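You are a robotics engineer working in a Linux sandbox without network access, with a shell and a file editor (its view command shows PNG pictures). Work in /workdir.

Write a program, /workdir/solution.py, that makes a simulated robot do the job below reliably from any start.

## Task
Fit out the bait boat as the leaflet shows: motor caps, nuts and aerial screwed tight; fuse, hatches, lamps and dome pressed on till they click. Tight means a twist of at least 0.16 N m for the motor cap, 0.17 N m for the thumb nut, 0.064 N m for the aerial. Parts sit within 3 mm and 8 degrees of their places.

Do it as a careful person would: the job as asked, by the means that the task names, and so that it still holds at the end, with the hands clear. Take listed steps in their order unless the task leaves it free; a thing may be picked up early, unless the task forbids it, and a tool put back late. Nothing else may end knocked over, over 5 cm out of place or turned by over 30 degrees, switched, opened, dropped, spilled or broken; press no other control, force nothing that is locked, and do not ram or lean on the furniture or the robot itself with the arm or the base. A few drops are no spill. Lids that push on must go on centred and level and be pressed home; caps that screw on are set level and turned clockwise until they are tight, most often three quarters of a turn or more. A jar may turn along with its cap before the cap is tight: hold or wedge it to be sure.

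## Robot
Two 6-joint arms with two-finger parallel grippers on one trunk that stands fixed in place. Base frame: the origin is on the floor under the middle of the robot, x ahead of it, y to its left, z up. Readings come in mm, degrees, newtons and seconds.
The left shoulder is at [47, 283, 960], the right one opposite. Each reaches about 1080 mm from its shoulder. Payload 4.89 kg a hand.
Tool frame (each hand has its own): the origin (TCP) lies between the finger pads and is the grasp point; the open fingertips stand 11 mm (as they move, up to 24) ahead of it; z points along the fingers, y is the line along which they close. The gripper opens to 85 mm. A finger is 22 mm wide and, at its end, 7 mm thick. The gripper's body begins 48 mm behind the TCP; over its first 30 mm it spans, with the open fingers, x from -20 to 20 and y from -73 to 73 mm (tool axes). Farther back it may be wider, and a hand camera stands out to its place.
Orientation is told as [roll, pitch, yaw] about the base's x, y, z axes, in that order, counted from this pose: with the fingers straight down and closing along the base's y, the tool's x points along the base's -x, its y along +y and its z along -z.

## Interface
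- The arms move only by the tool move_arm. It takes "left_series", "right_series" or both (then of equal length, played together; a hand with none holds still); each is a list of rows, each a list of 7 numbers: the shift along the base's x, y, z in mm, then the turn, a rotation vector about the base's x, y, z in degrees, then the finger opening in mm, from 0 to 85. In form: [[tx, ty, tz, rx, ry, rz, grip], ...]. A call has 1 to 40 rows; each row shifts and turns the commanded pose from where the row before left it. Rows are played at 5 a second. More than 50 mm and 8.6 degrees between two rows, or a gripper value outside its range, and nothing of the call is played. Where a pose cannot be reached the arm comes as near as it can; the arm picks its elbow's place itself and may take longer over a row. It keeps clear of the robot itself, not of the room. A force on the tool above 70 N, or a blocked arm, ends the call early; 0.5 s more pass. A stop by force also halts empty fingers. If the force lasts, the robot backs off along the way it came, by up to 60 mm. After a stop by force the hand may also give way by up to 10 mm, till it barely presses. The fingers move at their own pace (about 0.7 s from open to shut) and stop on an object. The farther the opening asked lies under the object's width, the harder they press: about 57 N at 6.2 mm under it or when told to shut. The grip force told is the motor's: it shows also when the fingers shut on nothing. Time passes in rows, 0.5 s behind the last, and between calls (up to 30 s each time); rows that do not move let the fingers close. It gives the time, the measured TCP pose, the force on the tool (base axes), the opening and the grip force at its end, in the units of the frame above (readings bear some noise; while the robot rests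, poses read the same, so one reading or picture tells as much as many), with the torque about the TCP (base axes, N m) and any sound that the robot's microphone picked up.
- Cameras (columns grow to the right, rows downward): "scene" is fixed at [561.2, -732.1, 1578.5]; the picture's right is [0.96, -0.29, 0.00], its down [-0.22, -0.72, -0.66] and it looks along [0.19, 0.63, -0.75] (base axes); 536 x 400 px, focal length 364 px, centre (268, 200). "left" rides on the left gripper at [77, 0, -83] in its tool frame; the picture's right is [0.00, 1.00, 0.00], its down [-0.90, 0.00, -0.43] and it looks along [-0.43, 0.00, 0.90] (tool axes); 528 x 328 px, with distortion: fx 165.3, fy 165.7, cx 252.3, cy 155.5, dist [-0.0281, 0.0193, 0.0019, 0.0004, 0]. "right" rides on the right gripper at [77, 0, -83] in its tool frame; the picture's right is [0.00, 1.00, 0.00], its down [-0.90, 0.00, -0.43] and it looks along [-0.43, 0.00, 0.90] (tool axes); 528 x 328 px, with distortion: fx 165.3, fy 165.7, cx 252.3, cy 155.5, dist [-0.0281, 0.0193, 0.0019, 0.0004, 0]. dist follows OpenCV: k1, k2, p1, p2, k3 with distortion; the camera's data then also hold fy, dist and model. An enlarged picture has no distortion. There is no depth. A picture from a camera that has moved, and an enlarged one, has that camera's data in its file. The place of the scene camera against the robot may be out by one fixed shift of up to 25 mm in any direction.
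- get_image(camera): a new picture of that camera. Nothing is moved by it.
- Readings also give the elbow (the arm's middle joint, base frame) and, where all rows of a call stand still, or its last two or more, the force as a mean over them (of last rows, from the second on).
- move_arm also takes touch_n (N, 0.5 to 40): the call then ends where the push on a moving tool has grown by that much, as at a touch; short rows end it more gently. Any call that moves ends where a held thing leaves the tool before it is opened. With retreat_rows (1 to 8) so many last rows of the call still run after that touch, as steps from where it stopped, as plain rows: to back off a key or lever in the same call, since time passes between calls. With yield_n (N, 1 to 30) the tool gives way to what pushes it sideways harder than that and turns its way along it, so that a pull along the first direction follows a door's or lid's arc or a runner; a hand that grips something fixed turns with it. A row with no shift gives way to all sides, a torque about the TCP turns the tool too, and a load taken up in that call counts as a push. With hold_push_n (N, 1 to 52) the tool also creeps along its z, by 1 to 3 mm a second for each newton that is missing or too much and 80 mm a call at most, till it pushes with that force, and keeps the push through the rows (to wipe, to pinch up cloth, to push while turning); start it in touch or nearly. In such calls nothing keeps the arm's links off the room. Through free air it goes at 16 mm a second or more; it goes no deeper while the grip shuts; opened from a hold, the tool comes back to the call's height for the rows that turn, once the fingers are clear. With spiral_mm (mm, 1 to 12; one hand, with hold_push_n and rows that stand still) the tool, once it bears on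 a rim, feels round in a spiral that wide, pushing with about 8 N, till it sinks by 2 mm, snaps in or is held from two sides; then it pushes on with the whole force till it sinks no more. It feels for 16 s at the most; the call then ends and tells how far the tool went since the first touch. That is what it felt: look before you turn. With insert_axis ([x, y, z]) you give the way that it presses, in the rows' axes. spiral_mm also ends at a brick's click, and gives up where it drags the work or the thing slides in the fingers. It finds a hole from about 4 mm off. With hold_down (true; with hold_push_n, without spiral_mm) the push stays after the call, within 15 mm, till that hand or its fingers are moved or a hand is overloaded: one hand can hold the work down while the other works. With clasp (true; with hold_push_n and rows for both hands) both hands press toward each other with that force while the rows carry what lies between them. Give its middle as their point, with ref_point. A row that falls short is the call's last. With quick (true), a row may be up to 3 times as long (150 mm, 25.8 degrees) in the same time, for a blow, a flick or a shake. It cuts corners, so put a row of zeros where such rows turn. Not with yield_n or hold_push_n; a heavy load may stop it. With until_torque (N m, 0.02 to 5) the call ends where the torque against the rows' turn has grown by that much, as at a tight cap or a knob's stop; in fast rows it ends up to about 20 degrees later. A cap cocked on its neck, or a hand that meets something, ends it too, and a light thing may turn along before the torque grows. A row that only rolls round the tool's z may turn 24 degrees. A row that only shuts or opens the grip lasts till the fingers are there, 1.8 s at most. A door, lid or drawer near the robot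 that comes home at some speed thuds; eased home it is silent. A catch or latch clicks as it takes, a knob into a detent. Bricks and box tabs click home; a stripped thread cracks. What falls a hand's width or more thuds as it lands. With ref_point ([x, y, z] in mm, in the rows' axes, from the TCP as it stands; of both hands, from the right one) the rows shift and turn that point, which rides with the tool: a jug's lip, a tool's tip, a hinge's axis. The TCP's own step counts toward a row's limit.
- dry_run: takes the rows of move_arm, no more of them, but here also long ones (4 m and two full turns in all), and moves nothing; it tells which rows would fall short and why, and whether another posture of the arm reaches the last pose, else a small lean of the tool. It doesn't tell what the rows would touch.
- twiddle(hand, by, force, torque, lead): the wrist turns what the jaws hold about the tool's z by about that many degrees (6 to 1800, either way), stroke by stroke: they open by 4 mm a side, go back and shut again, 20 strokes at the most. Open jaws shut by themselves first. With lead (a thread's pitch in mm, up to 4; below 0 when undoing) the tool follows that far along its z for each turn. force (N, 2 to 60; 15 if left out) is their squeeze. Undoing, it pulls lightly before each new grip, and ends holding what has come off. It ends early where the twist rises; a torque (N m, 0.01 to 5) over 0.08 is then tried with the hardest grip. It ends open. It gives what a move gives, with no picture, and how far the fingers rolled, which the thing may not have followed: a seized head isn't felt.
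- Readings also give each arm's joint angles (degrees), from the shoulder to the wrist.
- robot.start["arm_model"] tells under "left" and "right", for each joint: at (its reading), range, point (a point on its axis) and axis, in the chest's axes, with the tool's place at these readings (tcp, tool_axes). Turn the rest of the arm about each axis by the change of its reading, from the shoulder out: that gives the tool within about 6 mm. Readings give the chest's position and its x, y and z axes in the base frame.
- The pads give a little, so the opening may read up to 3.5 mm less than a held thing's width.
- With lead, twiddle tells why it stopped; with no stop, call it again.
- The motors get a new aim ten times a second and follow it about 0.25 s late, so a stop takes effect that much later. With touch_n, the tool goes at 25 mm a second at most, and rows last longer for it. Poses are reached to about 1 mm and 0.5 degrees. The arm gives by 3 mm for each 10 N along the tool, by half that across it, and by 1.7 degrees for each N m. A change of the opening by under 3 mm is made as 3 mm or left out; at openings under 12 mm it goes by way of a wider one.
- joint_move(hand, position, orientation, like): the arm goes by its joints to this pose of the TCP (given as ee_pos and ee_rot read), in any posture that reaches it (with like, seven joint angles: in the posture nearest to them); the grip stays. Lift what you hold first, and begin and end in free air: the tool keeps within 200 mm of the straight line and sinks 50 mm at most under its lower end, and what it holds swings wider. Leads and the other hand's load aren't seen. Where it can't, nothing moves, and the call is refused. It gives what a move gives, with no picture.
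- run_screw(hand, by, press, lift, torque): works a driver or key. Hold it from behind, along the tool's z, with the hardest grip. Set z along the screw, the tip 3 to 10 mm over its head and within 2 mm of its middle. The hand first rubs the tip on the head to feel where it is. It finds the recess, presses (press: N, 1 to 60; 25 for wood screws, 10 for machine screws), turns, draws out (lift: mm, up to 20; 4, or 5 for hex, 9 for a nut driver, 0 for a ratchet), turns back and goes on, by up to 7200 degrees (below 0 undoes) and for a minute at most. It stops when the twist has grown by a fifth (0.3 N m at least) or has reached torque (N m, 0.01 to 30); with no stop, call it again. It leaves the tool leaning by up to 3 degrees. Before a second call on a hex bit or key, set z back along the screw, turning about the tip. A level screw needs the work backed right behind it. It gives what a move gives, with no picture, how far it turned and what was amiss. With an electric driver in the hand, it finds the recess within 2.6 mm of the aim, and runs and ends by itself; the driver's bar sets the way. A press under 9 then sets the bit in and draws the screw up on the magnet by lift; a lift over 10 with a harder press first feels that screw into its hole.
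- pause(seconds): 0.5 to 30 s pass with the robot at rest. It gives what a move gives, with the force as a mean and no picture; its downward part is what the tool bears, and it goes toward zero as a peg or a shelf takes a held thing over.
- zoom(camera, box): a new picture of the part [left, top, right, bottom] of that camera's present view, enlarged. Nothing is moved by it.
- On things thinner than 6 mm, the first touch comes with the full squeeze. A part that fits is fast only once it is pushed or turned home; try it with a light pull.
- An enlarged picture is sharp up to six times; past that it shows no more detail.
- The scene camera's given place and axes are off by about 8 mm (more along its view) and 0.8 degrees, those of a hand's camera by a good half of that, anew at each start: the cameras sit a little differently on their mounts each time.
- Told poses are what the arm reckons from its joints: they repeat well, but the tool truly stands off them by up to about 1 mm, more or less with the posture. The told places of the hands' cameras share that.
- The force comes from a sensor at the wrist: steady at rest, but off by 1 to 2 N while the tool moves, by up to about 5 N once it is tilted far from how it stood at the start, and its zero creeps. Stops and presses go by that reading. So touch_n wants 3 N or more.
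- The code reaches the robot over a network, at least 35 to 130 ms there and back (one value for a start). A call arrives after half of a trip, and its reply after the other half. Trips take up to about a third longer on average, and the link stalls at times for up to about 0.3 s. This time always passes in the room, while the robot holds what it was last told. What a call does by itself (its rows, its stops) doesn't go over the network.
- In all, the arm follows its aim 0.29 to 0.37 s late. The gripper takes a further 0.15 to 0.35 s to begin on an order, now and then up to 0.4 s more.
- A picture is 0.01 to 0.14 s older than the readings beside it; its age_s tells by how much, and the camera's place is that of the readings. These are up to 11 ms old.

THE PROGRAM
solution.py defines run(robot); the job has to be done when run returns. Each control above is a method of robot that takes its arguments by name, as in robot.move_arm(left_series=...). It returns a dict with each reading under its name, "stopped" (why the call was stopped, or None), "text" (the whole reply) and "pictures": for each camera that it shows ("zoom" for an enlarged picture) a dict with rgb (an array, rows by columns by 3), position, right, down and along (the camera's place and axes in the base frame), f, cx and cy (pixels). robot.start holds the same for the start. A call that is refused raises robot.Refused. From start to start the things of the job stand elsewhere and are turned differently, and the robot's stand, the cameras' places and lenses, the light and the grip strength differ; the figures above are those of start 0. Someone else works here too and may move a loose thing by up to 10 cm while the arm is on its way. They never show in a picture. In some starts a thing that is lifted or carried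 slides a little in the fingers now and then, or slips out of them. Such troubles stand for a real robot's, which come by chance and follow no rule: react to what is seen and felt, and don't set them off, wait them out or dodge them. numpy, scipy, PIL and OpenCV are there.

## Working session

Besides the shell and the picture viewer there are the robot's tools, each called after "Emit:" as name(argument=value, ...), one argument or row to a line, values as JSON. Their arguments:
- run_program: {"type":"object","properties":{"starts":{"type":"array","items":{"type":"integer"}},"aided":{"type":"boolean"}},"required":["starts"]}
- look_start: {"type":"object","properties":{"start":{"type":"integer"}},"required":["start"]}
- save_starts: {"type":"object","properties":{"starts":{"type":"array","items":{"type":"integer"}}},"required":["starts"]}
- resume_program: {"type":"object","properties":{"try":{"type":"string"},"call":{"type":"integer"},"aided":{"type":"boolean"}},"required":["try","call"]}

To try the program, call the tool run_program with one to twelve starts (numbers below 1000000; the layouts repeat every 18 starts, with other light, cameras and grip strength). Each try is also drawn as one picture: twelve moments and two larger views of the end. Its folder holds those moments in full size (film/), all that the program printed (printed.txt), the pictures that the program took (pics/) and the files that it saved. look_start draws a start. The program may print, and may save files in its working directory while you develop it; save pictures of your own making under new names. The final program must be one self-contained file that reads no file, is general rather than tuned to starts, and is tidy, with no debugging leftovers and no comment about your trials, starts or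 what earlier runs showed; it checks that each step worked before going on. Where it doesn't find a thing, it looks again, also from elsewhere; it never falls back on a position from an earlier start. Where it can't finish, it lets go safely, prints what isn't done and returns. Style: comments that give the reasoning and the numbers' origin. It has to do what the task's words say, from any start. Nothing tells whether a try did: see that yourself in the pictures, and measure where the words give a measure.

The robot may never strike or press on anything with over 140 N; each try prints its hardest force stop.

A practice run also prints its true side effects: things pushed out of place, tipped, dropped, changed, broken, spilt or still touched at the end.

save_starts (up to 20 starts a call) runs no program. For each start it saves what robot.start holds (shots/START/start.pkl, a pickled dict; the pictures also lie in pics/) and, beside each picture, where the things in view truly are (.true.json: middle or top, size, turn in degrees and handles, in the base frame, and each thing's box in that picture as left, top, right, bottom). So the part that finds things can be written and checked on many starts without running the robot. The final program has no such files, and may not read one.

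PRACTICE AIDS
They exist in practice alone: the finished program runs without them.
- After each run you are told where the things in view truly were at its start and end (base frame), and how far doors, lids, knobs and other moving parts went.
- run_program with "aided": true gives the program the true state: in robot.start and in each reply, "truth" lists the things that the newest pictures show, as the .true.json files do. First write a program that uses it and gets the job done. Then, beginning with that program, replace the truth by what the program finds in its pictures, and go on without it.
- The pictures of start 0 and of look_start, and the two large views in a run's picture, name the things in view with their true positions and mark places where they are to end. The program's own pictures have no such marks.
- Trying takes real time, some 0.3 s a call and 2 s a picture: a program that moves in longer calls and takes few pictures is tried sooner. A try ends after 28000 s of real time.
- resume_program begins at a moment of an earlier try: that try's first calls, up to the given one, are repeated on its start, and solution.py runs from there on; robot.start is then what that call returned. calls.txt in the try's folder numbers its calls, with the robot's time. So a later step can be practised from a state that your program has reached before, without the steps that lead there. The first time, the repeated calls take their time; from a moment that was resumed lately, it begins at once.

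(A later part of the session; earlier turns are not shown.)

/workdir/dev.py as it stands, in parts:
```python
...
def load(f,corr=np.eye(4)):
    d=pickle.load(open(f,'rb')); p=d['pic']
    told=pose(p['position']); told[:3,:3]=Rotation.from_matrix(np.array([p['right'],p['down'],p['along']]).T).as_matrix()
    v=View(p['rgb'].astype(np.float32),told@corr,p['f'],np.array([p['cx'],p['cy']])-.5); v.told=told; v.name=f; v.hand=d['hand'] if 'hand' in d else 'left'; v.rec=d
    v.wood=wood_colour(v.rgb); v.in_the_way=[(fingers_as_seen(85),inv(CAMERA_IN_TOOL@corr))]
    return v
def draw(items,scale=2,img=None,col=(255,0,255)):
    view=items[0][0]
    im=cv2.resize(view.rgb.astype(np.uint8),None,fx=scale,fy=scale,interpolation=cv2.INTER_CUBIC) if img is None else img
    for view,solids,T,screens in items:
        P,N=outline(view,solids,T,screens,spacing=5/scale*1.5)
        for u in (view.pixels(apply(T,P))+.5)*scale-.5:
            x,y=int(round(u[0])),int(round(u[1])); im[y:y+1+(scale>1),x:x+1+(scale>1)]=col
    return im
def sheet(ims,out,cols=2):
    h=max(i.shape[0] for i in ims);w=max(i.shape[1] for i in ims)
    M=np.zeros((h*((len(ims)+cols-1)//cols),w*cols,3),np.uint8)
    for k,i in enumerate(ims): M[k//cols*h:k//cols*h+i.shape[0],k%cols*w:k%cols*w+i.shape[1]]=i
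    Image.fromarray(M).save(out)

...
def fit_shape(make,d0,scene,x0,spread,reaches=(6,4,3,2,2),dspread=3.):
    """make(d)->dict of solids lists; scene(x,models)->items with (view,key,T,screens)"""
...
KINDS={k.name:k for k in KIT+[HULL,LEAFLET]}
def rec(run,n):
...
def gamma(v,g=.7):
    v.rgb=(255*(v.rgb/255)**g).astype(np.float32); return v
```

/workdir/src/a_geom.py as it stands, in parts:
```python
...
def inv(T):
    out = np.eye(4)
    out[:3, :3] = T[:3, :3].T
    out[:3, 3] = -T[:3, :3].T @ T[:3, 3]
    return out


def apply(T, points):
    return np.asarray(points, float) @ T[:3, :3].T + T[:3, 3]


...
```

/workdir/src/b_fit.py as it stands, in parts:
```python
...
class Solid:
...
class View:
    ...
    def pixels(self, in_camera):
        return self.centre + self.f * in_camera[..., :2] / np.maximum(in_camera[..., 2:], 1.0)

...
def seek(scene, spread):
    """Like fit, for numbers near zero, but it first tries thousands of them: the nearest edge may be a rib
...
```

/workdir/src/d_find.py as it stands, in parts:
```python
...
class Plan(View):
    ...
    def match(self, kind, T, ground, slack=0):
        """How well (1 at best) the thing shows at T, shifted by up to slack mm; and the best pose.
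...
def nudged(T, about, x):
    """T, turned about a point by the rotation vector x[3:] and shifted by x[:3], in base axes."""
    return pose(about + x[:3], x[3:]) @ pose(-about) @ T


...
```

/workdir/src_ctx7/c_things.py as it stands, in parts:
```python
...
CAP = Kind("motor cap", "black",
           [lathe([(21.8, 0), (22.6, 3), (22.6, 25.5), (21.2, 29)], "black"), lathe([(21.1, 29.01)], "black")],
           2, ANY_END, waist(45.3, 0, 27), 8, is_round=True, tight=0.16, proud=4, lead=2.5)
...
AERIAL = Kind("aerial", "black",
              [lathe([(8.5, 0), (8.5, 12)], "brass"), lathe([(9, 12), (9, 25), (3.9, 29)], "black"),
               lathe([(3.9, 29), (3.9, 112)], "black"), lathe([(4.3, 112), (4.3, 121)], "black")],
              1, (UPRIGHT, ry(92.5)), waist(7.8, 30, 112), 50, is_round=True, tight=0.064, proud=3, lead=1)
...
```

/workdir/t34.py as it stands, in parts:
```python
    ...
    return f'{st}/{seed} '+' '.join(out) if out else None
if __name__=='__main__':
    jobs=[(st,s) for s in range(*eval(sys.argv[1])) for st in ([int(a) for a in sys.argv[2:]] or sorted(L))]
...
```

View /workdir/v/a.png

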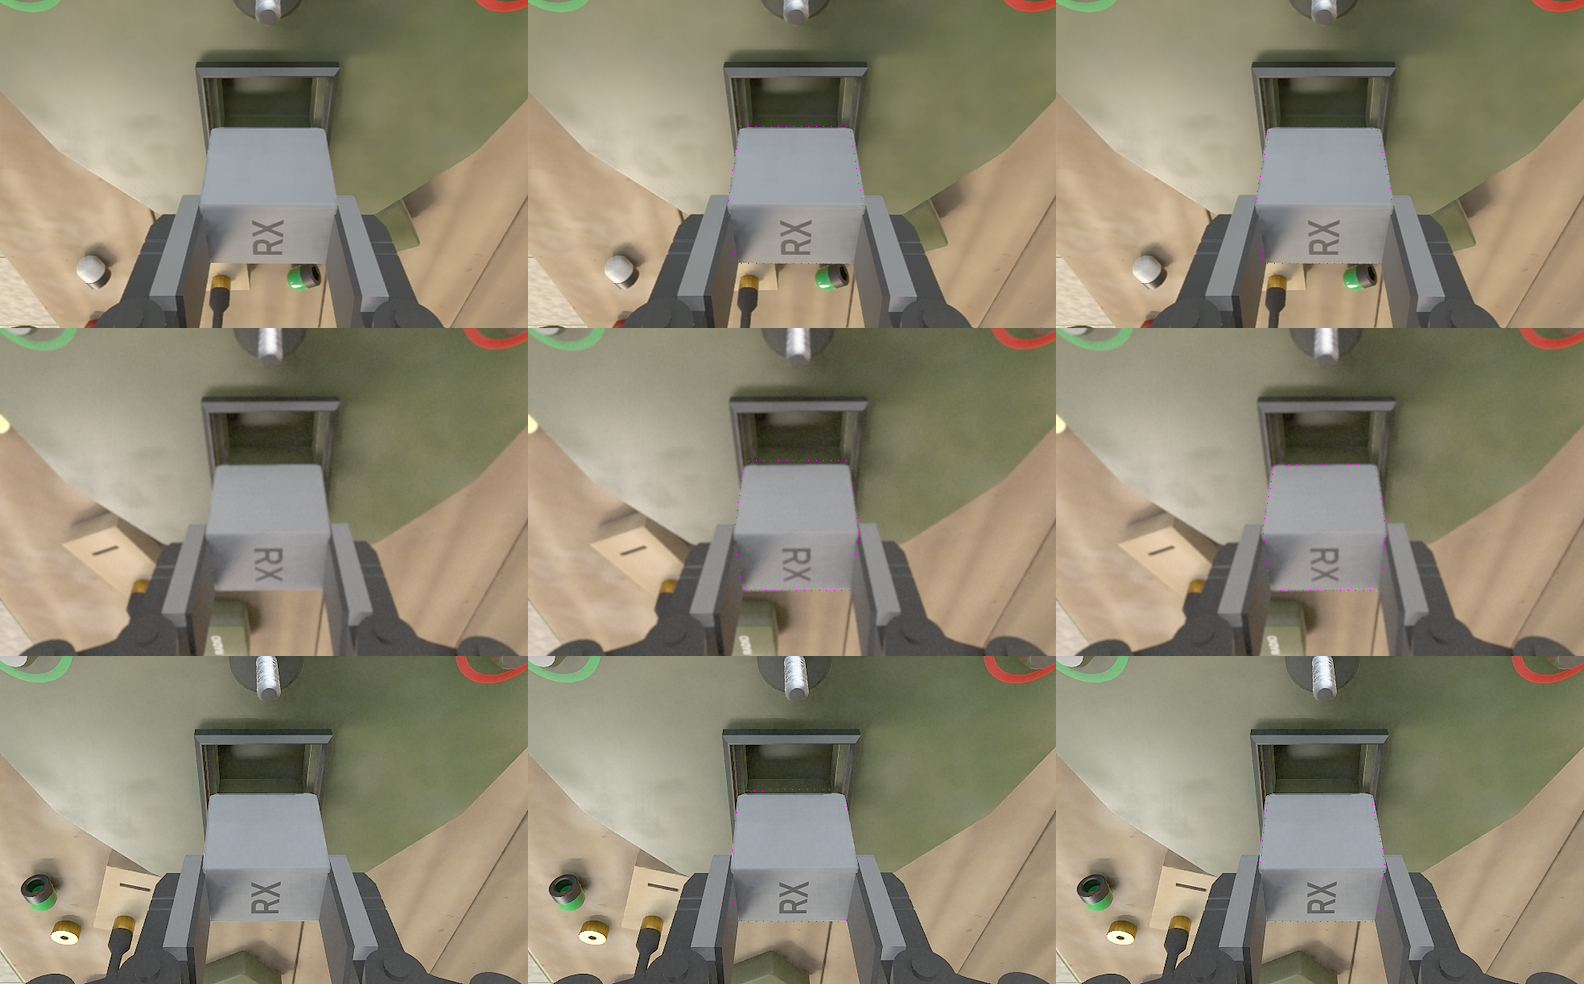

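```bash
cd /workdir && cat > t45.py <<'EOF'
exec(open('/workdir/dev.py').read())
import re,collections,pickle
# index of load picture pairs by kind
idx=collections.defaultdict(list)
for run in sorted(os.listdir('runs')):
    if not re.match('01[4-9]|02',run): continue
    fs=sorted(glob.glob(f'runs/{run}/v*.pkl')); prev=None
    for f in fs:
        d=pickle.load(open(f,'rb')); n=int(f[-7:-4])
        if d['load'] and prev and prev[1]==d['load'] and prev[0]==n-1 and np.allclose(prev[2],d['tool'],atol=.3):
            fresh = not (len(prev)>3 and prev[3])
            idx[d['load']].append((run,n-1,fresh))
        prev=(n,d['load'],d['tool'],prev is not None and prev[1]==d['load'] and d['load'] is not None) 
pickle.dump(dict(idx),open('pairs.pkl','wb'))
for k,v in idx.items(): print(k,len(v),sum(f for _,_,f in v))
print(idx['receiver']); print(idx['aerial'])
EOF
python3 t45.py
cat > t46.py <<'EOF'
exec(open('/workdir/dev.py').read())
ims=[]
for run,n in [('016_start14',55),('016_start15',50),('016_start16',59)]:
    v=gamma(rec(run,n),.6); kind=KINDS[v.d['load']]
    im=draw([(v,kind.solids,inv(v.camera)@v.tool@v.d['held'],v.in_the_way[:1])],3)
    ims.append(im[330:830,560:1060])
sheet(ims,'/workdir/v/a.png',3)
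EOF
python3 t46.py
```

```text
motor 24 24
motor cap 25 24
battery 22 22
battery hatch 23 22
fuse 20 17
receiver 17 13
bow hatch 44 19
hopper 33 33
handle 9 8
thumb nut 18 18
white lamp 9 9
green lamp 12 12
red lamp 11 11
aerial 13 9
dome 7 7
[('014_start5', 49, True), ('014_start7', 52, True), ('014_start8', 53, True), ('014_start8', 56, True), ('016_start14', 54, True), ('016_start14', 56, False), ('016_start15', 49, True), ('016_start15', 51, False), ('016_start16', 58, True), ('016_start16', 60, False), ('016_start17', 52, True), ('017_start33', 56, True), ('017_start33', 58, False), ('017_start35', 56, True), ('017_start44', 56, True), ('017_start44', 59, True), ('017_start54', 54, True)]
[('016_start14', 96, True), ('016_start15', 93, True), ('016_start15', 95, False), ('016_start16', 94, True), ('016_start17', 100, True), ('017_start33', 97, True), ('017_start33', 118, True), ('017_start35', 91, True), ('017_start44', 102, True), ('017_start44', 104, False), ('017_start54', 94, True), ('017_start54', 95, False), ('017_start54', 96, False)]
```

View /workdir/v/a.png

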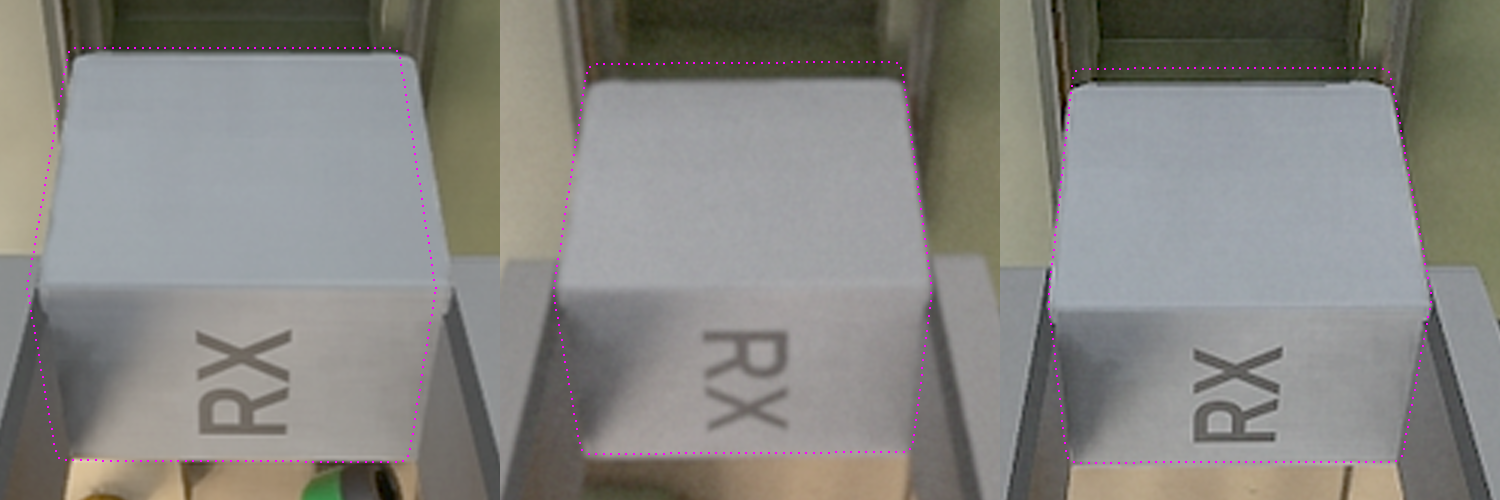

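```bash
cd /workdir && cat > t47.py <<'EOF'
exec(open('/workdir/dev.py').read())
PAIRS=pickle.load(open('pairs.pkl','rb'))
def gather(name,skip=()):
    out=[]
    for run,n,fresh in PAIRS[name]:
        if fresh and (run,n) not in skip and run!='014_start8':
            vs=[rec(run,n),rec(run,n+1)]
            out.append((run,n,vs,vs[0].d['held']))
    return out
NARROW=(0.7, 0.6, 0.7, 0.4, 0.7, 0.4); WIDE1=(3, 0.6, 4, 1, 5, 1)
def report(name,solids,G=None,spreads=(NARROW,WIDE1)):
    kind=KINDS[name]
    for run,n,vs,taken in G or gather(name):
        middle=apply(taken,kind.middle)
        def scene(x):
            held=nudged(taken,middle,x)
            return [(v,solids,inv(v.camera)@v.tool@held,v.in_the_way[:1]) for v in vs]
        r=[seek(scene,sp) for sp in spreads]
        print(run,n,'up in tool',taken[:3,2].round(1),*[f'{x} {g:.2f} |' for x,g in r],'WIDE' if r[1][1]>r[0][1]+.09 and r[0][1]<=.82 else '')
def shape(name,make,d0,G,dspread=2.):
    kind=KINDS[name]
    def scene(x,M):
        items=[]
        for k,(run,n,vs,taken) in enumerate(G):
            held=nudged(taken,apply(taken,kind.middle),x[6*k:6*k+6])
            items+=[(v,'a',inv(v.camera)@v.tool@held,v.in_the_way[:1]) for v in vs[1:]]
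        return items
    d,x=fit_shape(lambda d:{'a':make(d)},d0,scene,np.zeros(6*len(G)),np.tile(NARROW,len(G)),reaches=(8,6,4,3,2),dspread=dspread)
    print(x.reshape(-1,6).mean(0),x.reshape(-1,6).std(0))
    return d
if __name__=='__main__':
    G=gather('receiver')
    def make(d):
        pts=[(sx*(d['a']/2-i),sy*(d['b']/2-j),z) for sx in(-1,1) for sy in(-1,1) for i,j,z in ((d['c'],d['c'],0),(0,0,d['ch']),(0,0,d['h']-0.7),(0.7,0.7,d['h']))]
        return [Solid(pts,'grey')]
    d=shape('receiver',make,dict(a=26,b=34,h=32,c=1.5,ch=2.5),G)
    report('receiver',make(d),G)
EOF
time python3 t47.py
```

```text
share 0.9216838 med 0.22082972795016353
a=27.27(0.25), b=33.37(0.10), h=31.59(0.31), c=2.66(0.32), ch=3.84(0.43)
[-0.05  0.09 -0.06  0.04 -0.01 -0.  ] [0.71 0.59 0.31 0.06 0.08 0.06]
014_start5 49 up in tool [-0.  0. -1.] [-0.62  0.34  0.05  0.04 -0.05  0.03] 0.93 | [-0.77  0.36  0.26  0.15  0.3   0.04] 0.95 | 
014_start7 52 up in tool [ 0.  0. -1.] [-0.27 -0.21  0.15  0.07 -0.07 -0.  ] 0.94 | [-0.33 -0.23  0.22  0.2  -0.06  0.07] 0.95 | 
016_start14 54 up in tool [-0.3 -0.  -1. ] [ 0.85  1.15 -0.75  0.03  0.    0.1 ] 0.96 | [ 1.07  1.12 -1.01  0.24 -0.45  0.25] 0.96 | 
016_start15 49 up in tool [-0.3  0.  -1. ] [-0.88  0.2   0.23 -0.   -0.09  0.06] 0.91 | [-1.09  0.18  0.6   0.11 -1.12  0.12] 0.92 | 
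016_start16 58 up in tool [-0.3  0.  -1. ] [-0.59 -0.09  0.04  0.06 -0.06 -0.09] 0.97 | [-0.7  -0.08  0.2   0.14 -0.48 -0.22] 0.97 | 
016_start17 52 up in tool [ 0.  0. -1.] [-0.39 -0.32  0.04  0.09  0.03 -0.02] 0.96 | [-0.48 -0.34  0.16  0.26  0.33  0.03] 0.96 | 
017_start33 56 up in tool [-0.3  0.  -1. ] [ 1.48 -1.01 -0.73 -0.08  0.11  0.03] 0.98 | [ 1.97 -0.98 -1.43 -0.26  0.08  0.08] 0.99 | 
017_start35 56 up in tool [ 0.  0. -1.] [-0.39  0.99  0.1   0.17  0.01 -0.06] 0.96 | [-0.47  0.96  0.21  0.42  0.24 -0.02] 0.96 | 
017_start44 56 up in tool [-0.  0. -1.] [-0.49  0.49 -0.33  0.11 -0.11 -0.13] 0.73 | [-0.41  0.52 -0.47  0.57 -1.1  -0.73] 0.75 | 
017_start44 59 up in tool [ 0.  0. -1.] [ 0.95 -0.39  0.1  -0.03  0.16  0.03] 0.93 | [ 1.05 -0.4  -0.02 -0.02  0.65  0.09] 0.92 | 
017_start54 54 up in tool [ 0.  0. -1.] [ 0.04 -0.05  0.29  0.04  0.03  0.06] 0.93 | [-0.16 -0.11  0.56  0.1   0.71  0.21] 0.94 | 
real	0m3.931s
user	0m6.963s
sys	0m0.492s
```

```bash
cd /workdir && cat > t48.py <<'EOF'
__name__='x'
exec(open('/workdir/t47.py').read())
G=gather('receiver')
for fixed in (dict(a=26,b=34,h=32),dict(a=26,b=33.6,h=32)):
    def make(d):
        d={**fixed,**d}
        pts=[(sx*(d['a']/2-i),sy*(d['b']/2-j),z) for sx in(-1,1) for sy in(-1,1) for i,j,z in ((d['c'],d['c'],0),(0,0,d['ch']),(0,0,d['h']-0.3),(0.3,0.3,d['h']))]
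        return [Solid(pts,'grey')]
    d=shape('receiver',make,dict(c=1.5,ch=2.5),G)
    report('receiver',make(d),G)
import json
for f in glob.glob('shots/3/pics/*scene*.true.json'):
    for t in json.load(open(f)) if isinstance(json.load(open(f)),list) else json.load(open(f)).get('things',[]):
        print(t.get('name'),t.get('size'))
EOF
time python3 t48.py
```

```text
share 0.83116657 med 0.28139092745997407
c=2.10(0.15), ch=2.64(0.18)
[-0.16  0.05  0.28  0.04  0.04 -0.05] [0.68 0.56 0.3  0.08 0.1  0.09]
014_start5 49 up in tool [-0.  0. -1.] [-0.5  -0.06  0.   -0.08 -0.2   0.07] 0.83 | [-1.33  0.29  1.09  0.05  1.74  0.29] 0.87 | 
014_start7 52 up in tool [ 0.  0. -1.] [-0.4  -0.15  0.42  0.07  0.09 -0.09] 0.85 | [-0.82 -0.14  0.98  0.21  1.39 -0.16] 0.88 | 
016_start14 54 up in tool [-0.3 -0.  -1. ] [ 0.59  1.17 -0.14  0.07  0.12  0.07] 0.95 | [ 0.61  1.12 -0.25  0.27  0.86  0.31] 0.92 | 
016_start15 49 up in tool [-0.3  0.  -1. ] [-1.15  0.23  0.83  0.   -0.06 -0.02] 0.86 | [-1.73  0.2   1.56 -0.02  0.46 -0.09] 0.86 | 
016_start16 58 up in tool [-0.3  0.  -1. ] [-0.89 -0.11  0.67  0.07 -0.04 -0.02] 0.92 | [-1.25 -0.09  1.1   0.18  0.63 -0.04] 0.96 | 
016_start17 52 up in tool [ 0.  0. -1.] [-0.58 -0.2   0.39  0.12  0.1  -0.11] 0.86 | [-1.34 -0.37  1.34 -0.07  2.47 -0.14] 1.00 | 
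017_start33 56 up in tool [-0.3  0.  -1. ] [ 1.3  -1.03 -0.24 -0.11  0.16 -0.02] 0.94 | [ 1.52 -0.96 -0.63 -0.38  1.12 -0.21] 0.94 | 
017_start35 56 up in tool [ 0.  0. -1.] [-0.49  0.96  0.34  0.13  0.03  0.  ] 0.87 | [-0.92  1.02  0.9   0.45  1.32 -0.01] 0.95 | 
017_start44 56 up in tool [-0.  0. -1.] [-0.19  0.04  0.02  0.2   0.1  -0.3 ] 0.87 | [-0.32  0.05  0.13  0.6   0.28 -0.68] 0.87 | 
017_start44 59 up in tool [ 0.  0. -1.] [ 0.63 -0.36  0.58 -0.01  0.19 -0.04] 0.81 | [ 0.49 -0.36  0.76 -0.16  1.24 -0.08] 0.91 | WIDE
017_start54 54 up in tool [ 0.  0. -1.] [-0.05 -0.01  0.49  0.04  0.15 -0.04] 0.82 | [-0.55 -0.03  1.18  0.24  1.69 -0.02] 0.87 | 
share 0.88273543 med 0.25524683324208386
c=2.27(0.15), ch=2.85(0.18)
[ 0.09  0.07  0.03  0.06  0.03 -0.04] [0.7  0.58 0.28 0.08 0.1  0.07]
014_start5 49 up in tool [-0.  0. -1.] [-0.48  0.28  0.03 -0.04  0.01  0.11] 0.87 | [-0.72  0.26  0.34  0.    0.65  0.23] 0.88 | 
014_start7 52 up in tool [ 0.  0. -1.] [-0.15 -0.16  0.15  0.09  0.04 -0.09] 0.90 | [-0.36 -0.18  0.44  0.12  0.7  -0.13] 0.94 | 
016_start14 54 up in tool [-0.3 -0.  -1. ] [ 0.93  1.2  -0.51  0.05  0.05  0.04] 0.96 | [ 1.17  1.13 -0.79  0.23 -0.52  0.25] 0.96 | 
016_start15 49 up in tool [-0.3  0.  -1. ] [-0.82  0.21  0.49 -0.01 -0.12  0.  ] 0.86 | [-1.08  0.22  0.9  -0.   -1.04 -0.08] 0.88 | 
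016_start16 58 up in tool [-0.3  0.  -1. ] [-0.52 -0.1   0.29  0.05 -0.1  -0.04] 0.97 | [-0.68 -0.09  0.56  0.06 -0.92 -0.1 ] 0.99 | 
016_start17 52 up in tool [ 0.  0. -1.] [-0.32 -0.29  0.14  0.12  0.04 -0.05] 0.91 | [-0.55 -0.31  0.43  0.21  0.7  -0.03] 0.95 | 
017_start33 56 up in tool [-0.3  0.  -1. ] [ 1.6  -1.07 -0.55 -0.09  0.15  0.01] 0.98 | [ 2.1  -0.97 -1.27 -0.34  0.28 -0.12] 0.95 | 
017_start35 56 up in tool [ 0.  0. -1.] [-0.21  0.98  0.04  0.15  0.01 -0.03] 0.92 | [-0.36  0.99  0.22  0.46  0.43  0.02] 0.97 | 
017_start44 56 up in tool [-0.  0. -1.] [-0.02  0.07 -0.16  0.22  0.24 -0.22] 0.87 | [ 0.32  0.06 -0.53  1.02 -0.08 -0.61] 0.87 | 
017_start44 59 up in tool [ 0.  0. -1.] [ 0.98 -0.37  0.24 -0.03  0.11 -0.02] 0.86 | [ 1.12 -0.35  0.09 -0.1   0.18 -0.1 ] 0.85 | 
017_start54 54 up in tool [ 0.  0. -1.] [ 0.2   0.03  0.21  0.09  0.11 -0.05] 0.88 | [ 0.08  0.    0.38  0.25  0.61 -0.02] 0.89 | 
drive motor [28.0, 28.0, 55.0]
battery pack [85.0, 34.0, 52.0]
drive motor [28.0, 28.0, 55.0]
battery pack [85.0, 34.0, 52.0]
receiver [26.0, 34.0, 32.0]
bait hopper [96.0, 52.0, 56.0]
carry handle [228.0, 24.0, 75.0]
motor cap [46.0, 46.0, 29.0]
battery hatch [106.0, 54.0, 25.0]
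thumb nut [25.0, 25.0, 11.0]
motor cap [46.0, 46.0, 29.0]
battery hatch [106.0, 54.0, 25.0]
thumb nut [25.0, 25.0, 11.0]
fuse [9.0, 29.0, 32.0]
bow hatch [72.0, 56.0, 26.0]
red lamp [22.0, 22.0, 29.0]
real	0m7.427s
user	0m13.668s
sys	0m0.464s
```

```bash
cd /workdir && cat > t49.py <<'EOF'
__name__='x'
exec(open('/workdir/t47.py').read())
for name in sys.argv[1:]:
    print('==',name); report(name,KINDS[name].solids)
EOF
time python3 t49.py aerial "white lamp" "green lamp" "red lamp" "thumb nut" "motor cap" "battery hatch" "bow hatch" dome
```

```text
== aerial
016_start14 96 up in tool [-0.  0. -1.] [-0.26  0.31  0.14  0.69 -0.48  0.  ] 0.85 | [-0.66  0.26 -0.01  0.85 -0.15 -0.  ] 0.86 | 
016_start15 93 up in tool [-0.3 -0.  -1. ] [-0.37  0.46 -0.16  0.   -0.21 -0.  ] 0.67 | [ 1.67  1.08  1.81  1.03 -3.75 -0.24] 0.83 | WIDE
016_start16 94 up in tool [-0.3  0.  -1. ] [-0.87  0.38 -0.22 -0.35 -0.43  0.09] 0.82 | [-3.26  0.4   2.03 -0.52  1.21  0.12] 0.85 | 
016_start17 100 up in tool [-0.3 -0.  -1. ] [-0.42  0.   -0.12 -0.31 -0.21  0.08] 0.82 | [-2.58 -0.04  3.8  -0.49  0.72  0.11] 0.88 | 
017_start33 97 up in tool [-0.3  0.  -1. ] [-0.54 -0.09 -0.02  0.14 -0.31 -0.04] 0.76 | [ 2.54  0.32  0.74  0.78 -4.41 -0.18] 0.86 | WIDE
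017_start33 118 up in tool [-0.  0. -1.] [-0.21 -0.23 -0.04  0.07  0.27 -0.  ] 0.73 | [-3.5  -0.24  3.31  0.23  2.5   0.  ] 0.84 | WIDE
017_start35 91 up in tool [-0.3 -0.  -1. ] [-0.25  0.14  0.18 -0.3  -0.17  0.08] 0.83 | [ 2.42 -0.24  1.32 -0.9  -4.01  0.21] 0.87 | 
017_start44 102 up in tool [-0.3  0.  -1. ] [-0.49  0.2  -0.07 -0.12 -0.34  0.03] 0.67 | [-3.1   0.05  3.1  -0.4   1.38  0.11] 0.77 | WIDE
017_start54 94 up in tool [-0.5 -0.  -0.9] [-0.64  0.62  0.14 -0.17 -0.55  0.1 ] 0.80 | [-2.32  0.65  1.31 -0.27  0.8   0.17] 0.87 | 
== white lamp
016_start14 80 up in tool [ 0.7  0.  -0.7] [ 1.82  1.2   0.15  0.07 -0.61  0.07] 0.93 | [ 1.23  1.2   0.76  0.34 -3.9   0.31] 0.95 | 
016_start15 80 up in tool [-0.9  0.  -0.5] [-1.13  0.04 -0.67  0.04  0.06 -0.05] 0.76 | [-3.   -0.09  1.65 -0.12  2.48  0.22] 0.94 | WIDE
016_start16 84 up in tool [ 0.7  0.  -0.7] [-0.53  1.07 -0.87  0.06 -0.1   0.06] 0.93 | [-0.09  1.03 -1.47  0.27  0.48  0.26] 0.92 | 
016_start17 82 up in tool [ 0.7  0.  -0.7] [ 0.1  -1.61 -0.39 -0.05 -0.11 -0.04] 0.97 | [-0.81 -1.58  0.57 -0.24 -4.22 -0.24] 0.98 | 
017_start33 82 up in tool [-0.9  0.  -0.5] [-0.54  0.14 -0.48  0.06  0.29 -0.1 ] 0.83 | [-2.89 -0.22  2.67 -0.06  3.47  0.16] 0.94 | 
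017_start35 80 up in tool [-0.7  0.  -0.7] [-0.07 -0.7   0.15 -0.02  0.12  0.01] 0.92 | [-1.35 -0.37  3.34 -0.03  4.14  0.01] 0.95 | 
017_start44 83 up in tool [-1.   0.   0.3] [-1.08  0.38 -0.41  0.01  0.08  0.02] 0.75 | [-1.45  0.38  0.64  0.04  3.71  0.08] 0.90 | WIDE
017_start44 86 up in tool [-0.7  0.  -0.7] [-0.4   0.73  0.01 -0.03  0.08  0.02] 0.82 | [-2.58 -0.02  3.96 -0.01  3.45  0.02] 0.94 | WIDE
017_start54 80 up in tool [-0.7  0.  -0.7] [-1.04  0.33 -0.44  0.02  0.2  -0.01] 0.84 | [-1.54  0.26  0.72  0.12  1.96 -0.1 ] 0.84 | 
== green lamp
016_start14 84 up in tool [1. 0. 0.] [-2.05  0.02 -0.79  0.    0.02  0.08] 0.77 | [-3.47 -0.11  0.78  0.01 -3.7  -0.34] 0.94 | WIDE
016_start14 87 up in tool [ 0.7  0.  -0.7] [ 1.81  0.71  0.91  0.05 -0.66  0.05] 0.97 | [ 1.68  0.69  1.1   0.22 -1.23  0.17] 0.94 | 
016_start15 83 up in tool [1. 0. 0.] [-1.86  0.4  -1.48  0.01 -0.24 -0.02] 0.94 | [-2.07  0.4  -1.35  0.06 -1.79 -0.03] 0.95 | 
016_start15 86 up in tool [ 0.7  0.  -0.7] [-0.36  1.17  0.28  0.05  0.26  0.05] 0.91 | [-0.74  1.16  0.81  0.14  0.03  0.11] 0.89 | 
016_start16 87 up in tool [-0.7  0.  -0.7] [-0.87 -0.29 -0.68 -0.05  0.21  0.05] 0.76 | [-2.15 -0.72  1.94 -0.21  3.26  0.14] 0.91 | WIDE
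016_start17 86 up in tool [ 0.7  0.  -0.7] [ 0.2  -0.98  0.04 -0.02  0.14 -0.01] 0.91 | [-1.19 -0.95  1.73 -0.23 -4.7  -0.26] 0.92 | 
017_start33 86 up in tool [1. 0. 0.] [-0.98 -0.22 -0.35  0.02 -0.27  0.02] 0.80 | [-2.43 -0.27  1.1   0.05 -3.21  0.07] 0.93 | WIDE
017_start33 89 up in tool [ 0.7  0.  -0.7] [-0.6  -0.59 -0.4   0.01  0.15  0.  ] 0.90 | [-0.42 -0.57 -0.67 -0.07  0.57 -0.05] 0.91 | 
017_start35 84 up in tool [ 0.7  0.  -0.7] [ 1.63  0.8   0.92  0.01 -0.14  0.01] 0.83 | [ 2.54  0.73 -0.24  0.12  2.02  0.12] 0.88 | 
017_start44 89 up in tool [1. 0. 0.] [-1.72  0.25 -0.66 -0.    0.19 -0.04] 0.87 | [-2.68  0.34  0.66  0.01 -4.3   0.08] 0.94 | 
017_start44 92 up in tool [ 0.7  0.  -0.7] [-0.19 -0.85 -0.37  0.01 -0.2   0.01] 0.89 | [-0.36 -0.81 -0.27 -0.14 -1.32 -0.14] 0.92 | 
017_start54 86 up in tool [ 0.7  0.  -0.7] [ 0.75  1.09  0.34  0.03 -0.17  0.03] 0.79 | [ 1.72  1.08 -0.95  0.29  2.34  0.25] 0.88 | WIDE
== red lamp
016_start14 90 up in tool [1. 0. 0.] [ 0.66  0.73  0.42  0.01 -0.24  0.02] 0.90 | [ 0.69  0.73  0.54  0.05 -3.2  -0.14] 0.93 | 
016_start14 93 up in tool [ 0.7  0.  -0.7] [-0.43  0.35 -0.07  0.02  0.19  0.02] 0.84 | [-0.56  0.42  0.09 -0.21  0.04 -0.13] 0.85 | 
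016_start15 89 up in tool [ 0.7  0.  -0.7] [-1.03  0.14 -0.91  0.02 -0.1   0.02] 0.77 | [-2.23  0.16  1.16 -0.13  0.22 -0.12] 0.81 | 
016_start16 90 up in tool [ 0.7  0.  -0.7] [-0.48  0.2  -0.57  0.03 -0.1   0.03] 0.87 | [-0.82  0.28  0.28 -0.13  1.11 -0.07] 0.88 | 
016_start17 94 up in tool [1. 0. 0.] [-0.55 -0.81  0.08  0.   -0.34  0.  ] 0.82 | [-1.61 -0.83  1.19  0.01 -2.9  -0.2 ] 0.91 | 
016_start17 97 up in tool [ 0.7  0.  -0.7] [ 0.95 -0.5   0.94 -0.02  0.05 -0.02] 0.89 | [ 0.34 -0.48  1.7  -0.09 -1.8  -0.09] 0.91 | 
017_start33 93 up in tool [ 0.7  0.  -0.7] [ 0.69 -1.6  -0.21 -0.03 -0.29 -0.03] 0.89 | [ 1.65 -1.55 -1.57 -0.07  0.75 -0.06] 0.88 | 
017_start35 87 up in tool [-0.9  0.  -0.5] [ 0.13 -0.05  0.19 -0.03  0.    0.05] 0.86 | [-0.08 -0.04  0.58 -0.1   2.37  0.2 ] 0.91 | 
017_start44 95 up in tool [1. 0. 0.] [-0.71 -0.85 -0.6  -0.   -0.28  0.01] 0.75 | [-2.65 -0.8   1.21 -0.01 -2.43 -0.24] 0.90 | WIDE
017_start44 98 up in tool [ 0.7  0.  -0.7] [ 1.3  -0.64  0.36 -0.07 -0.21 -0.07] 0.88 | [ 1.56 -0.62  0.05 -0.32 -0.   -0.32] 0.89 | 
017_start54 90 up in tool [-0.9  0.  -0.5] [-0.19  1.17  0.36 -0.04  0.24  0.07] 0.77 | [-1.28  1.29  2.09 -0.01  2.99  0.05] 0.98 | WIDE
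== thumb nut
016_start14 72 up in tool [ 0.  0. -1.] [0.92 0.82 0.96 0.01 0.03 0.  ] 0.91 | [ 0.74  0.82  1.3   0.08 -1.68  0.03] 0.94 | 
016_start14 76 up in tool [-0.  0. -1.] [-0.77  1.17 -0.32  0.   -0.25 -0.  ] 0.89 | [-1.84  1.17  0.89  0.18 -2.24  0.02] 0.94 | 
016_start15 69 up in tool [ 0.  0. -1.] [-1.06  1.49 -0.02 -0.    0.06  0.  ] 0.91 | [-2.03  1.45  1.11 -0.05 -0.38  0.01] 0.92 | 
016_start15 76 up in tool [-0.  0. -1.] [-1.12  0.08 -0.43 -0.01 -0.09 -0.  ] 0.91 | [-2.07  0.05  0.61 -0.15 -1.06  0.01] 0.94 | 
016_start16 76 up in tool [ 0.  0. -1.] [ 0.08  1.11  0.32  0.01 -0.12  0.  ] 0.97 | [-0.28  1.1   0.81  0.05 -1.73  0.01] 0.95 | 
016_start16 80 up in tool [-0.  0. -1.] [-1.06 -0.26 -0.33  0.01 -0.14  0.01] 0.90 | [-2.06 -0.15  0.84  0.14 -1.86  0.01] 0.96 | 
016_start17 72 up in tool [ 0.  0. -1.] [-1.28 -1.21 -0.53  0.02 -0.15  0.  ] 0.80 | [-2.56 -1.18  0.98 -0.02 -1.71  0.  ] 0.91 | WIDE
016_start17 76 up in tool [-0.  0. -1.] [ 0.28 -0.15  0.37  0.   -0.13  0.  ] 0.98 | [-0.07 -0.11  0.89  0.02 -1.98  0.01] 0.99 | 
017_start33 74 up in tool [ 0.  0. -1.] [-0.97 -0.52 -0.09  0.   -0.1  -0.  ] 0.91 | [-1.73 -0.57  0.84 -0.02 -1.64  0.03] 0.93 | 
017_start33 78 up in tool [-0.  0. -1.] [ 0.07 -1.1   0.35 -0.02 -0.1   0.  ] 0.92 | [-0.63 -1.11  1.23 -0.21 -1.68  0.01] 0.95 | 
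017_start35 72 up in tool [ 0.  0. -1.] [ 1.11  0.57  0.94  0.01 -0.11  0.  ] 0.95 | [ 0.92  0.57  1.28  0.07 -1.63 -0.  ] 0.95 | 
017_start35 76 up in tool [-0.  0. -1.] [-0.95  0.66 -0.21  0.03 -0.09  0.  ] 0.97 | [-1.79  0.63  0.86  0.1  -2.28  0.01] 0.97 | 
017_start44 31 up in tool [-0.2  0.  -1. ] [ 0.21  0.9   0.5  -0.01  0.16  0.  ] 0.97 | [-0.    0.92  0.76  0.    0.19  0.02] 0.96 | 
017_start44 75 up in tool [ 0.  0. -1.] [-0.53 -0.79  0.18  0.01  0.03  0.  ] 0.88 | [-1.3  -0.8   1.17  0.04 -1.83 -0.01] 0.92 | 
017_start44 79 up in tool [-0.  0. -1.] [ 0.15 -0.19  0.53 -0.01 -0.08 -0.  ] 0.86 | [-0.61 -0.18  1.46 -0.04 -1.75 -0.01] 0.93 | 
017_start54 31 up in tool [-0.2  0.  -1. ] [-0.31 -0.56 -0.01  0.01 -0.09 -0.  ] 0.80 | [-2.78 -0.53  2.76  0.09 -1.32 -0.03] 0.99 | WIDE
017_start54 70 up in tool [ 0.  0. -1.] [-0.72  0.19 -0.07  0.   -0.17  0.  ] 0.84 | [-2.01  0.28  1.44  0.03 -1.76  0.02] 0.94 | 
017_start54 74 up in tool [-0.  0. -1.] [-0.91 -0.3  -0.27  0.02 -0.14 -0.01] 0.86 | [-2.03 -0.3   1.11  0.02 -2.24  0.02] 0.97 | 
== motor cap
014_start5 23 up in tool [ 0.  0. -1.] [0.19 0.95 0.1  0.01 0.38 0.01] 0.84 | [ 1.35  0.92 -0.97  0.11  1.52  0.03] 0.94 | 
014_start5 27 up in tool [ 0.  0. -1.] [0.19 0.78 0.25 0.04 0.75 0.  ] 0.90 | [ 0.81  0.83 -0.31  0.03  1.45  0.1 ] 0.95 | 
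014_start6 26 up in tool [ 0.  0. -1.] [-0.38 -0.09 -0.47 -0.01  0.89  0.  ] 0.95 | [-0.05 -0.08 -0.79 -0.06  1.32  0.02] 0.95 | 
014_start6 32 up in tool [0.7 0.  0.7] [ 0.81  0.52  0.57  0.08  0.85 -0.08] 0.81 | [ 2.4   1.   -1.8  -0.01  2.26 -0.02] 0.90 | WIDE
014_start7 23 up in tool [ 0.  0. -1.] [ 0.26  0.71 -1.11 -0.12 -0.16  0.  ] 0.74 | [ 2.06  0.69 -2.63 -0.4   1.33 -0.06] 0.89 | WIDE
014_start7 27 up in tool [ 0.  0. -1.] [-0.16  0.55 -1.02  0.11  0.29 -0.01] 0.83 | [ 1.08  0.64 -2.07 -0.09  1.42 -0.08] 0.97 | 
016_start14 26 up in tool [-0.  0. -1.] [-0.24  0.9  -0.54  0.06  0.49  0.  ] 0.84 | [ 0.53  0.98 -1.23 -0.09  1.39 -0.01] 0.92 | 
016_start14 30 up in tool [-0.  0. -1.] [-0.34  0.69 -0.64  0.17  0.43 -0.  ] 0.88 | [ 0.27  0.69 -1.17  0.32  1.16  0.04] 0.92 | 
016_start15 23 up in tool [-0.  0. -1.] [-0.3   0.68 -0.51 -0.07  0.12  0.01] 0.81 | [ 1.02  0.6  -1.67 -0.37  1.29  0.05] 0.90 | WIDE
016_start15 27 up in tool [ 0.  0. -1.] [-0.39 -0.1  -0.69  0.1   0.29  0.  ] 0.85 | [ 0.74 -0.   -1.67  0.09  1.37  0.04] 0.96 | 
016_start16 23 up in tool [-0.  0. -1.] [-0.73  0.58 -0.22 -0.01  0.96  0.01] 0.89 | [-0.02  0.53 -0.92 -0.09  1.79  0.07] 0.93 | 
016_start16 27 up in tool [ 0.  0. -1.] [-0.77  0.13 -0.65  0.02  0.99  0.01] 0.92 | [-0.37  0.14 -1.05  0.1   1.55  0.07] 0.95 | 
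016_start17 23 up in tool [-0.  0. -1.] [ 0.86 -0.54 -0.76  0.01 -0.45 -0.  ] 0.79 | [ 2.48 -0.6  -2.15  0.02  1.12  0.01] 0.96 | WIDE
016_start17 27 up in tool [ 0.  0. -1.] [ 0.36 -0.64 -0.88  0.09 -0.2   0.  ] 0.84 | [ 1.8  -0.59 -2.15  0.17  1.14 -0.03] 0.95 | 
017_start33 23 up in tool [-0.  0. -1.] [-0.14 -0.51 -0.36 -0.14 -0.04 -0.  ] 0.81 | [ 0.79 -0.53 -1.19 -0.31  0.83 -0.02] 0.89 | 
017_start33 27 up in tool [ 0.  0. -1.] [-0.08 -0.6  -0.7   0.04  0.03  0.01] 0.84 | [ 0.68 -0.55 -1.35  0.03  0.76  0.03] 0.93 | 
017_start35 25 up in tool [-0.  0. -1.] [-0.15  0.89 -0.72  0.17  0.48 -0.01] 0.85 | [ 0.73  0.81 -1.49  0.47  1.39 -0.03] 0.94 | 
017_start35 29 up in tool [ 0.  0. -1.] [ 0.95  1.13 -0.21  0.06 -0.38 -0.01] 0.82 | [ 2.58  1.14 -1.64  0.09  1.15  0.02] 0.95 | 
017_start44 23 up in tool [-0.  0. -1.] [ 0.11 -0.48 -0.36 -0.1   0.25  0.01] 0.81 | [ 1.23 -0.4  -1.31 -0.14  1.18  0.02] 0.89 | 
017_start44 27 up in tool [ 0.  0. -1.] [-0.17 -0.24 -0.74  0.03  0.52  0.01] 0.90 | [ 0.62 -0.24 -1.41  0.14  1.18  0.  ] 0.95 | 
017_start54 23 up in tool [ 0.  0. -1.] [-0.71  0.34 -0.16 -0.1   0.6   0.01] 0.89 | [-0.23  0.34 -0.57 -0.14  1.15  0.07] 0.93 | 
017_start54 27 up in tool [ 0.  0. -1.] [-0.66 -0.17 -0.3   0.04  0.52  0.01] 0.88 | [ 0.03 -0.16 -0.92  0.06  1.25  0.03] 0.94 | 
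== battery hatch
014_start5 39 up in tool [ 0.  0. -1.] [-0.18  0.75  0.31  0.06 -0.06 -0.03] 0.85 | [-0.2   0.75  0.33  0.16 -0.1  -0.03] 0.84 | 
014_start5 42 up in tool [-0.  0. -1.] [ 0.4   0.66 -0.74  0.11 -0.29 -0.11] 0.86 | [ 0.43  0.63 -0.88  0.73 -0.33 -0.12] 0.86 | 
014_start7 39 up in tool [-0.  0. -1.] [ 0.18  1.16 -1.16 -0.02  0.33  0.23] 0.82 | [ 0.26  1.18 -1.28 -0.05  0.4   0.27] 0.82 | 
014_start7 42 up in tool [-0.  0. -1.] [-0.06  1.24 -0.41  0.16  0.44 -0.11] 0.90 | [-0.04  1.23 -0.44  0.43  0.48 -0.11] 0.90 | 
016_start14 42 up in tool [-0.  0. -1.] [-0.31  0.64  2.34  0.18  0.41  0.04] 0.86 | [-0.54  0.52  2.75  0.43  0.1  -0.1 ] 0.85 | 
016_start14 47 up in tool [ 0.  0. -1.] [ 1.56  0.43 -0.3   0.27  0.16  0.25] 0.77 | [ 2.4   0.4  -0.47  0.66 -0.17  0.34] 0.80 | 
016_start15 39 up in tool [-0.  0. -1.] [-0.26 -0.14 -0.55 -0.03  0.24 -0.06] 0.80 | [-0.25 -0.13 -0.59 -0.13  0.27 -0.07] 0.80 | 
016_start15 42 up in tool [ 0.  0. -1.] [ 0.66  0.63  3.32  0.17  0.27 -0.23] 0.75 | [ 0.4   0.66  3.82  0.58  0.01 -0.18] 0.77 | 
016_start16 42 up in tool [ 0.  0. -1.] [ 0.62  0.79 -0.12  0.16  0.29 -0.11] 0.84 | [-0.28  1.03 -0.47 -0.8   0.74 -0.16] 0.85 | 
016_start16 45 up in tool [-0.5 -0.  -0.9] [-1.66  0.11  0.4   0.14 -0.07  0.03] 0.84 | [-1.89  0.05  0.71  0.11 -0.18 -0.  ] 0.87 | 
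016_start17 39 up in tool [ 0.  0. -1.] [ 0.75 -0.87 -1.14  0.02  0.51 -0.31] 0.85 | [ 0.83 -0.84 -1.19 -0.28  0.64 -0.32] 0.85 | 
016_start17 42 up in tool [-0.  0. -1.] [ 0.53 -1.01 -0.08  0.08  0.11  0.02] 0.83 | [-0.62 -1.01  0.23  0.07  0.61  0.03] 0.83 | 
017_start33 46 up in tool [ 0.  0. -1.] [-0.4  -0.46 -0.55  0.04 -0.11 -0.12] 0.73 | [-0.38 -0.46 -0.59  0.21 -0.1  -0.13] 0.74 | 
017_start33 49 up in tool [ 0.  0. -1.] [-0.55 -1.2  -0.65  0.08  0.91 -0.06] 0.91 | [-0.52 -1.2  -0.69  0.21  0.96 -0.06] 0.91 | 
017_start35 41 up in tool [ 0.  0. -1.] [ 0.41  1.2  -0.65  0.12  1.12  0.02] 0.83 | [-0.93  1.14 -0.52 -0.61  1.41  0.21] 0.84 | 
017_start35 44 up in tool [-0.  0. -1.] [ 0.71  0.21 -0.69  0.04 -0.08  0.03] 0.87 | [ 0.77  0.2  -0.75  0.13 -0.04  0.04] 0.87 | 
017_start44 42 up in tool [-0.  0. -1.] [ 1.12 -0.77  0.14  0.01  0.43 -0.21] 0.82 | [ 1.21 -0.77  0.12 -0.09  0.54 -0.23] 0.83 | 
017_start44 45 up in tool [-0.3  0.  -1. ] [ 0.81  1.05 -0.22 -0.07  0.18 -0.01] 0.89 | [ 0.9   1.06 -0.3  -0.17  0.21 -0.  ] 0.88 | 
017_start54 42 up in tool [-0.3  0.  -1. ] [-0.79 -1.04 -0.3  -0.2   0.78 -0.46] 0.88 | [-0.86 -1.01 -0.27 -0.31  0.8  -0.5 ] 0.89 | 
017_start54 45 up in tool [ 0.  0. -1.] [-0.99 -0.22  0.11  0.02 -0.2  -0.51] 0.88 | [-1.07 -0.22  0.2   0.07 -0.29 -0.57] 0.88 | 
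== bow hatch
014_start5 53 up in tool [ 0.  0. -1.] [-0.68  0.38 -0.56  0.01  0.96 -0.05] 0.84 | [-0.68  0.37 -0.57 -0.08  1.06 -0.05] 0.85 | 
014_start7 56 up in tool [-0.  0. -1.] [-1.39  0.26 -1.16  0.15 -0.2   0.16] 0.83 | [-2.01  0.27 -1.05 -0.53  1.21  0.32] 0.86 | 
016_start14 60 up in tool [-0.  0. -1.] [-0.29  1.04  2.97  0.07  0.37  0.11] 0.78 | [-0.68  1.05  3.32  0.26  0.29  0.11] 0.85 | 
016_start15 55 up in tool [-0.  0. -1.] [-0.36  0.13 -0.67 -0.16 -0.26  0.05] 0.76 | [-1.07  0.2  -0.67 -0.42  1.08  0.07] 0.79 | 
016_start16 64 up in tool [ 0.  0. -1.] [-1.58 -0.17 -0.47 -0.1   0.97 -0.25] 0.88 | [-1.69 -0.14 -0.4  -0.34  0.99 -0.35] 0.87 | 
016_start17 56 up in tool [ 0.  0. -1.] [ 0.57 -0.26 -0.3  -0.11  0.9  -0.16] 0.84 | [ 0.63 -0.15 -0.27 -0.94  1.21 -0.37] 0.87 | 
017_start33 62 up in tool [-0.  0. -1.] [ 0.64 -1.08 -0.51  0.09  0.8  -0.22] 0.77 | [ 0.93 -1.01 -0.61 -0.81  1.32 -0.25] 0.85 | 
017_start35 60 up in tool [ 0.  0. -1.] [ 0.06  1.25 -0.57  0.03 -0.43 -0.35] 0.84 | [-0.42  1.26 -0.58 -0.28  0.84 -0.44] 0.84 | 
017_start44 63 up in tool [-0.  0. -1.] [ 0.73  0.47 -0.46 -0.05  0.77 -0.1 ] 0.78 | [ 0.79  0.47 -0.51 -0.1   0.86 -0.15] 0.78 | 
017_start54 58 up in tool [-0.  0. -1.] [ 0.22  0.03 -0.91 -0.07 -0.18  0.03] 0.82 | [-0.71  0.21 -0.62 -0.81  1.55 -0.24] 0.88 | 
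== dome
016_start14 100 up in tool [-0.  0. -1.] [ 0.4   1.07  0.14 -0.03  0.03  0.  ] 0.86 | [ 0.7   1.1  -0.37 -0.09 -1.27  0.04] 0.85 | 
016_start16 98 up in tool [ 0.  0. -1.] [-2.    0.03 -0.14 -0.   -0.17  0.  ] 0.95 | [-2.26  0.01  0.42 -0.1  -1.73 -0.01] 0.96 | 
016_start17 105 up in tool [ 0.  0. -1.] [ 0.27 -0.22 -0.5   0.01  0.03  0.  ] 0.89 | [ 0.57 -0.24 -1.01 -0.04 -0.86  0.02] 0.95 | 
017_start33 31 up in tool [-0.  0. -1.] [ 0.18  0.52  0.07 -0.03  0.04 -0.  ] 0.84 | [ 0.18  0.5   0.05 -0.19  0.55 -0.01] 0.85 | 
017_start33 122 up in tool [ 0.  0. -1.] [-0.34 -0.47  0.02  0.01 -0.08  0.01] 0.88 | [-0.25 -0.49  0.12  0.05 -4.21  0.03] 0.92 | 
017_start35 96 up in tool [ 0.  0. -1.] [ 0.92  1.52  0.48 -0.07  0.08  0.  ] 0.90 | [ 0.94  1.51  0.42 -0.37  0.97  0.02] 0.91 | 
017_start44 109 up in tool [ 0.  0. -1.] [-0.72 -0.21  0.09  0.01  0.01  0.01] 0.91 | [-0.95 -0.21  0.43  0.    0.42  0.02] 0.88 | 
real	0m36.094s
user	1m10.189s
sys	0m0.424s
```

```bash
cd /workdir && cat > t50.py <<'EOF'
__name__='x'
exec(open('/workdir/t47.py').read())
which=sys.argv[1]
def show(G,solids,out='/workdir/v/a.png',cols=4,half=110,scale=2):
    ims=[]
    for run,n,vs,taken in G:
        kind=KINDS[vs[0].d['load']]; middle=apply(taken,kind.middle)
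        def scene(x):
            held=nudged(taken,middle,x)
            return [(v,solids,inv(v.camera)@v.tool@held,v.in_the_way[:1]) for v in vs]
        x,g=seek(scene,NARROW); v=gamma(rec(run,n+1),.6); T=inv(v.camera)@v.tool@nudged(taken,middle,x)
        im=draw([(v,solids,T,v.in_the_way[:1])],scale)
        c=(v.pixels(apply(T,kind.middle))*scale).astype(int); h=half*scale
        ims.append(im[max(c[1]-h,0):c[1]+h,max(c[0]-h,0):c[0]+h])
    sheet(ims,out,cols)
if which=='lamp':
    G=gather('white lamp')+gather('green lamp')+gather('red lamp')
    show([G[k] for k in (1,6,7,9,13,15,29,31)],KINDS['red lamp'].solids,half=90)
if which=='aerial':
    G=gather('aerial'); show(G[:8],AERIAL.solids,half=160,scale=1)
if which=='cap':
    G=gather('motor cap'); show([G[k] for k in (4,8,12,17)],CAP.solids,half=100)
EOF
python3 t50.py lamp
```

```text
(no output)
```

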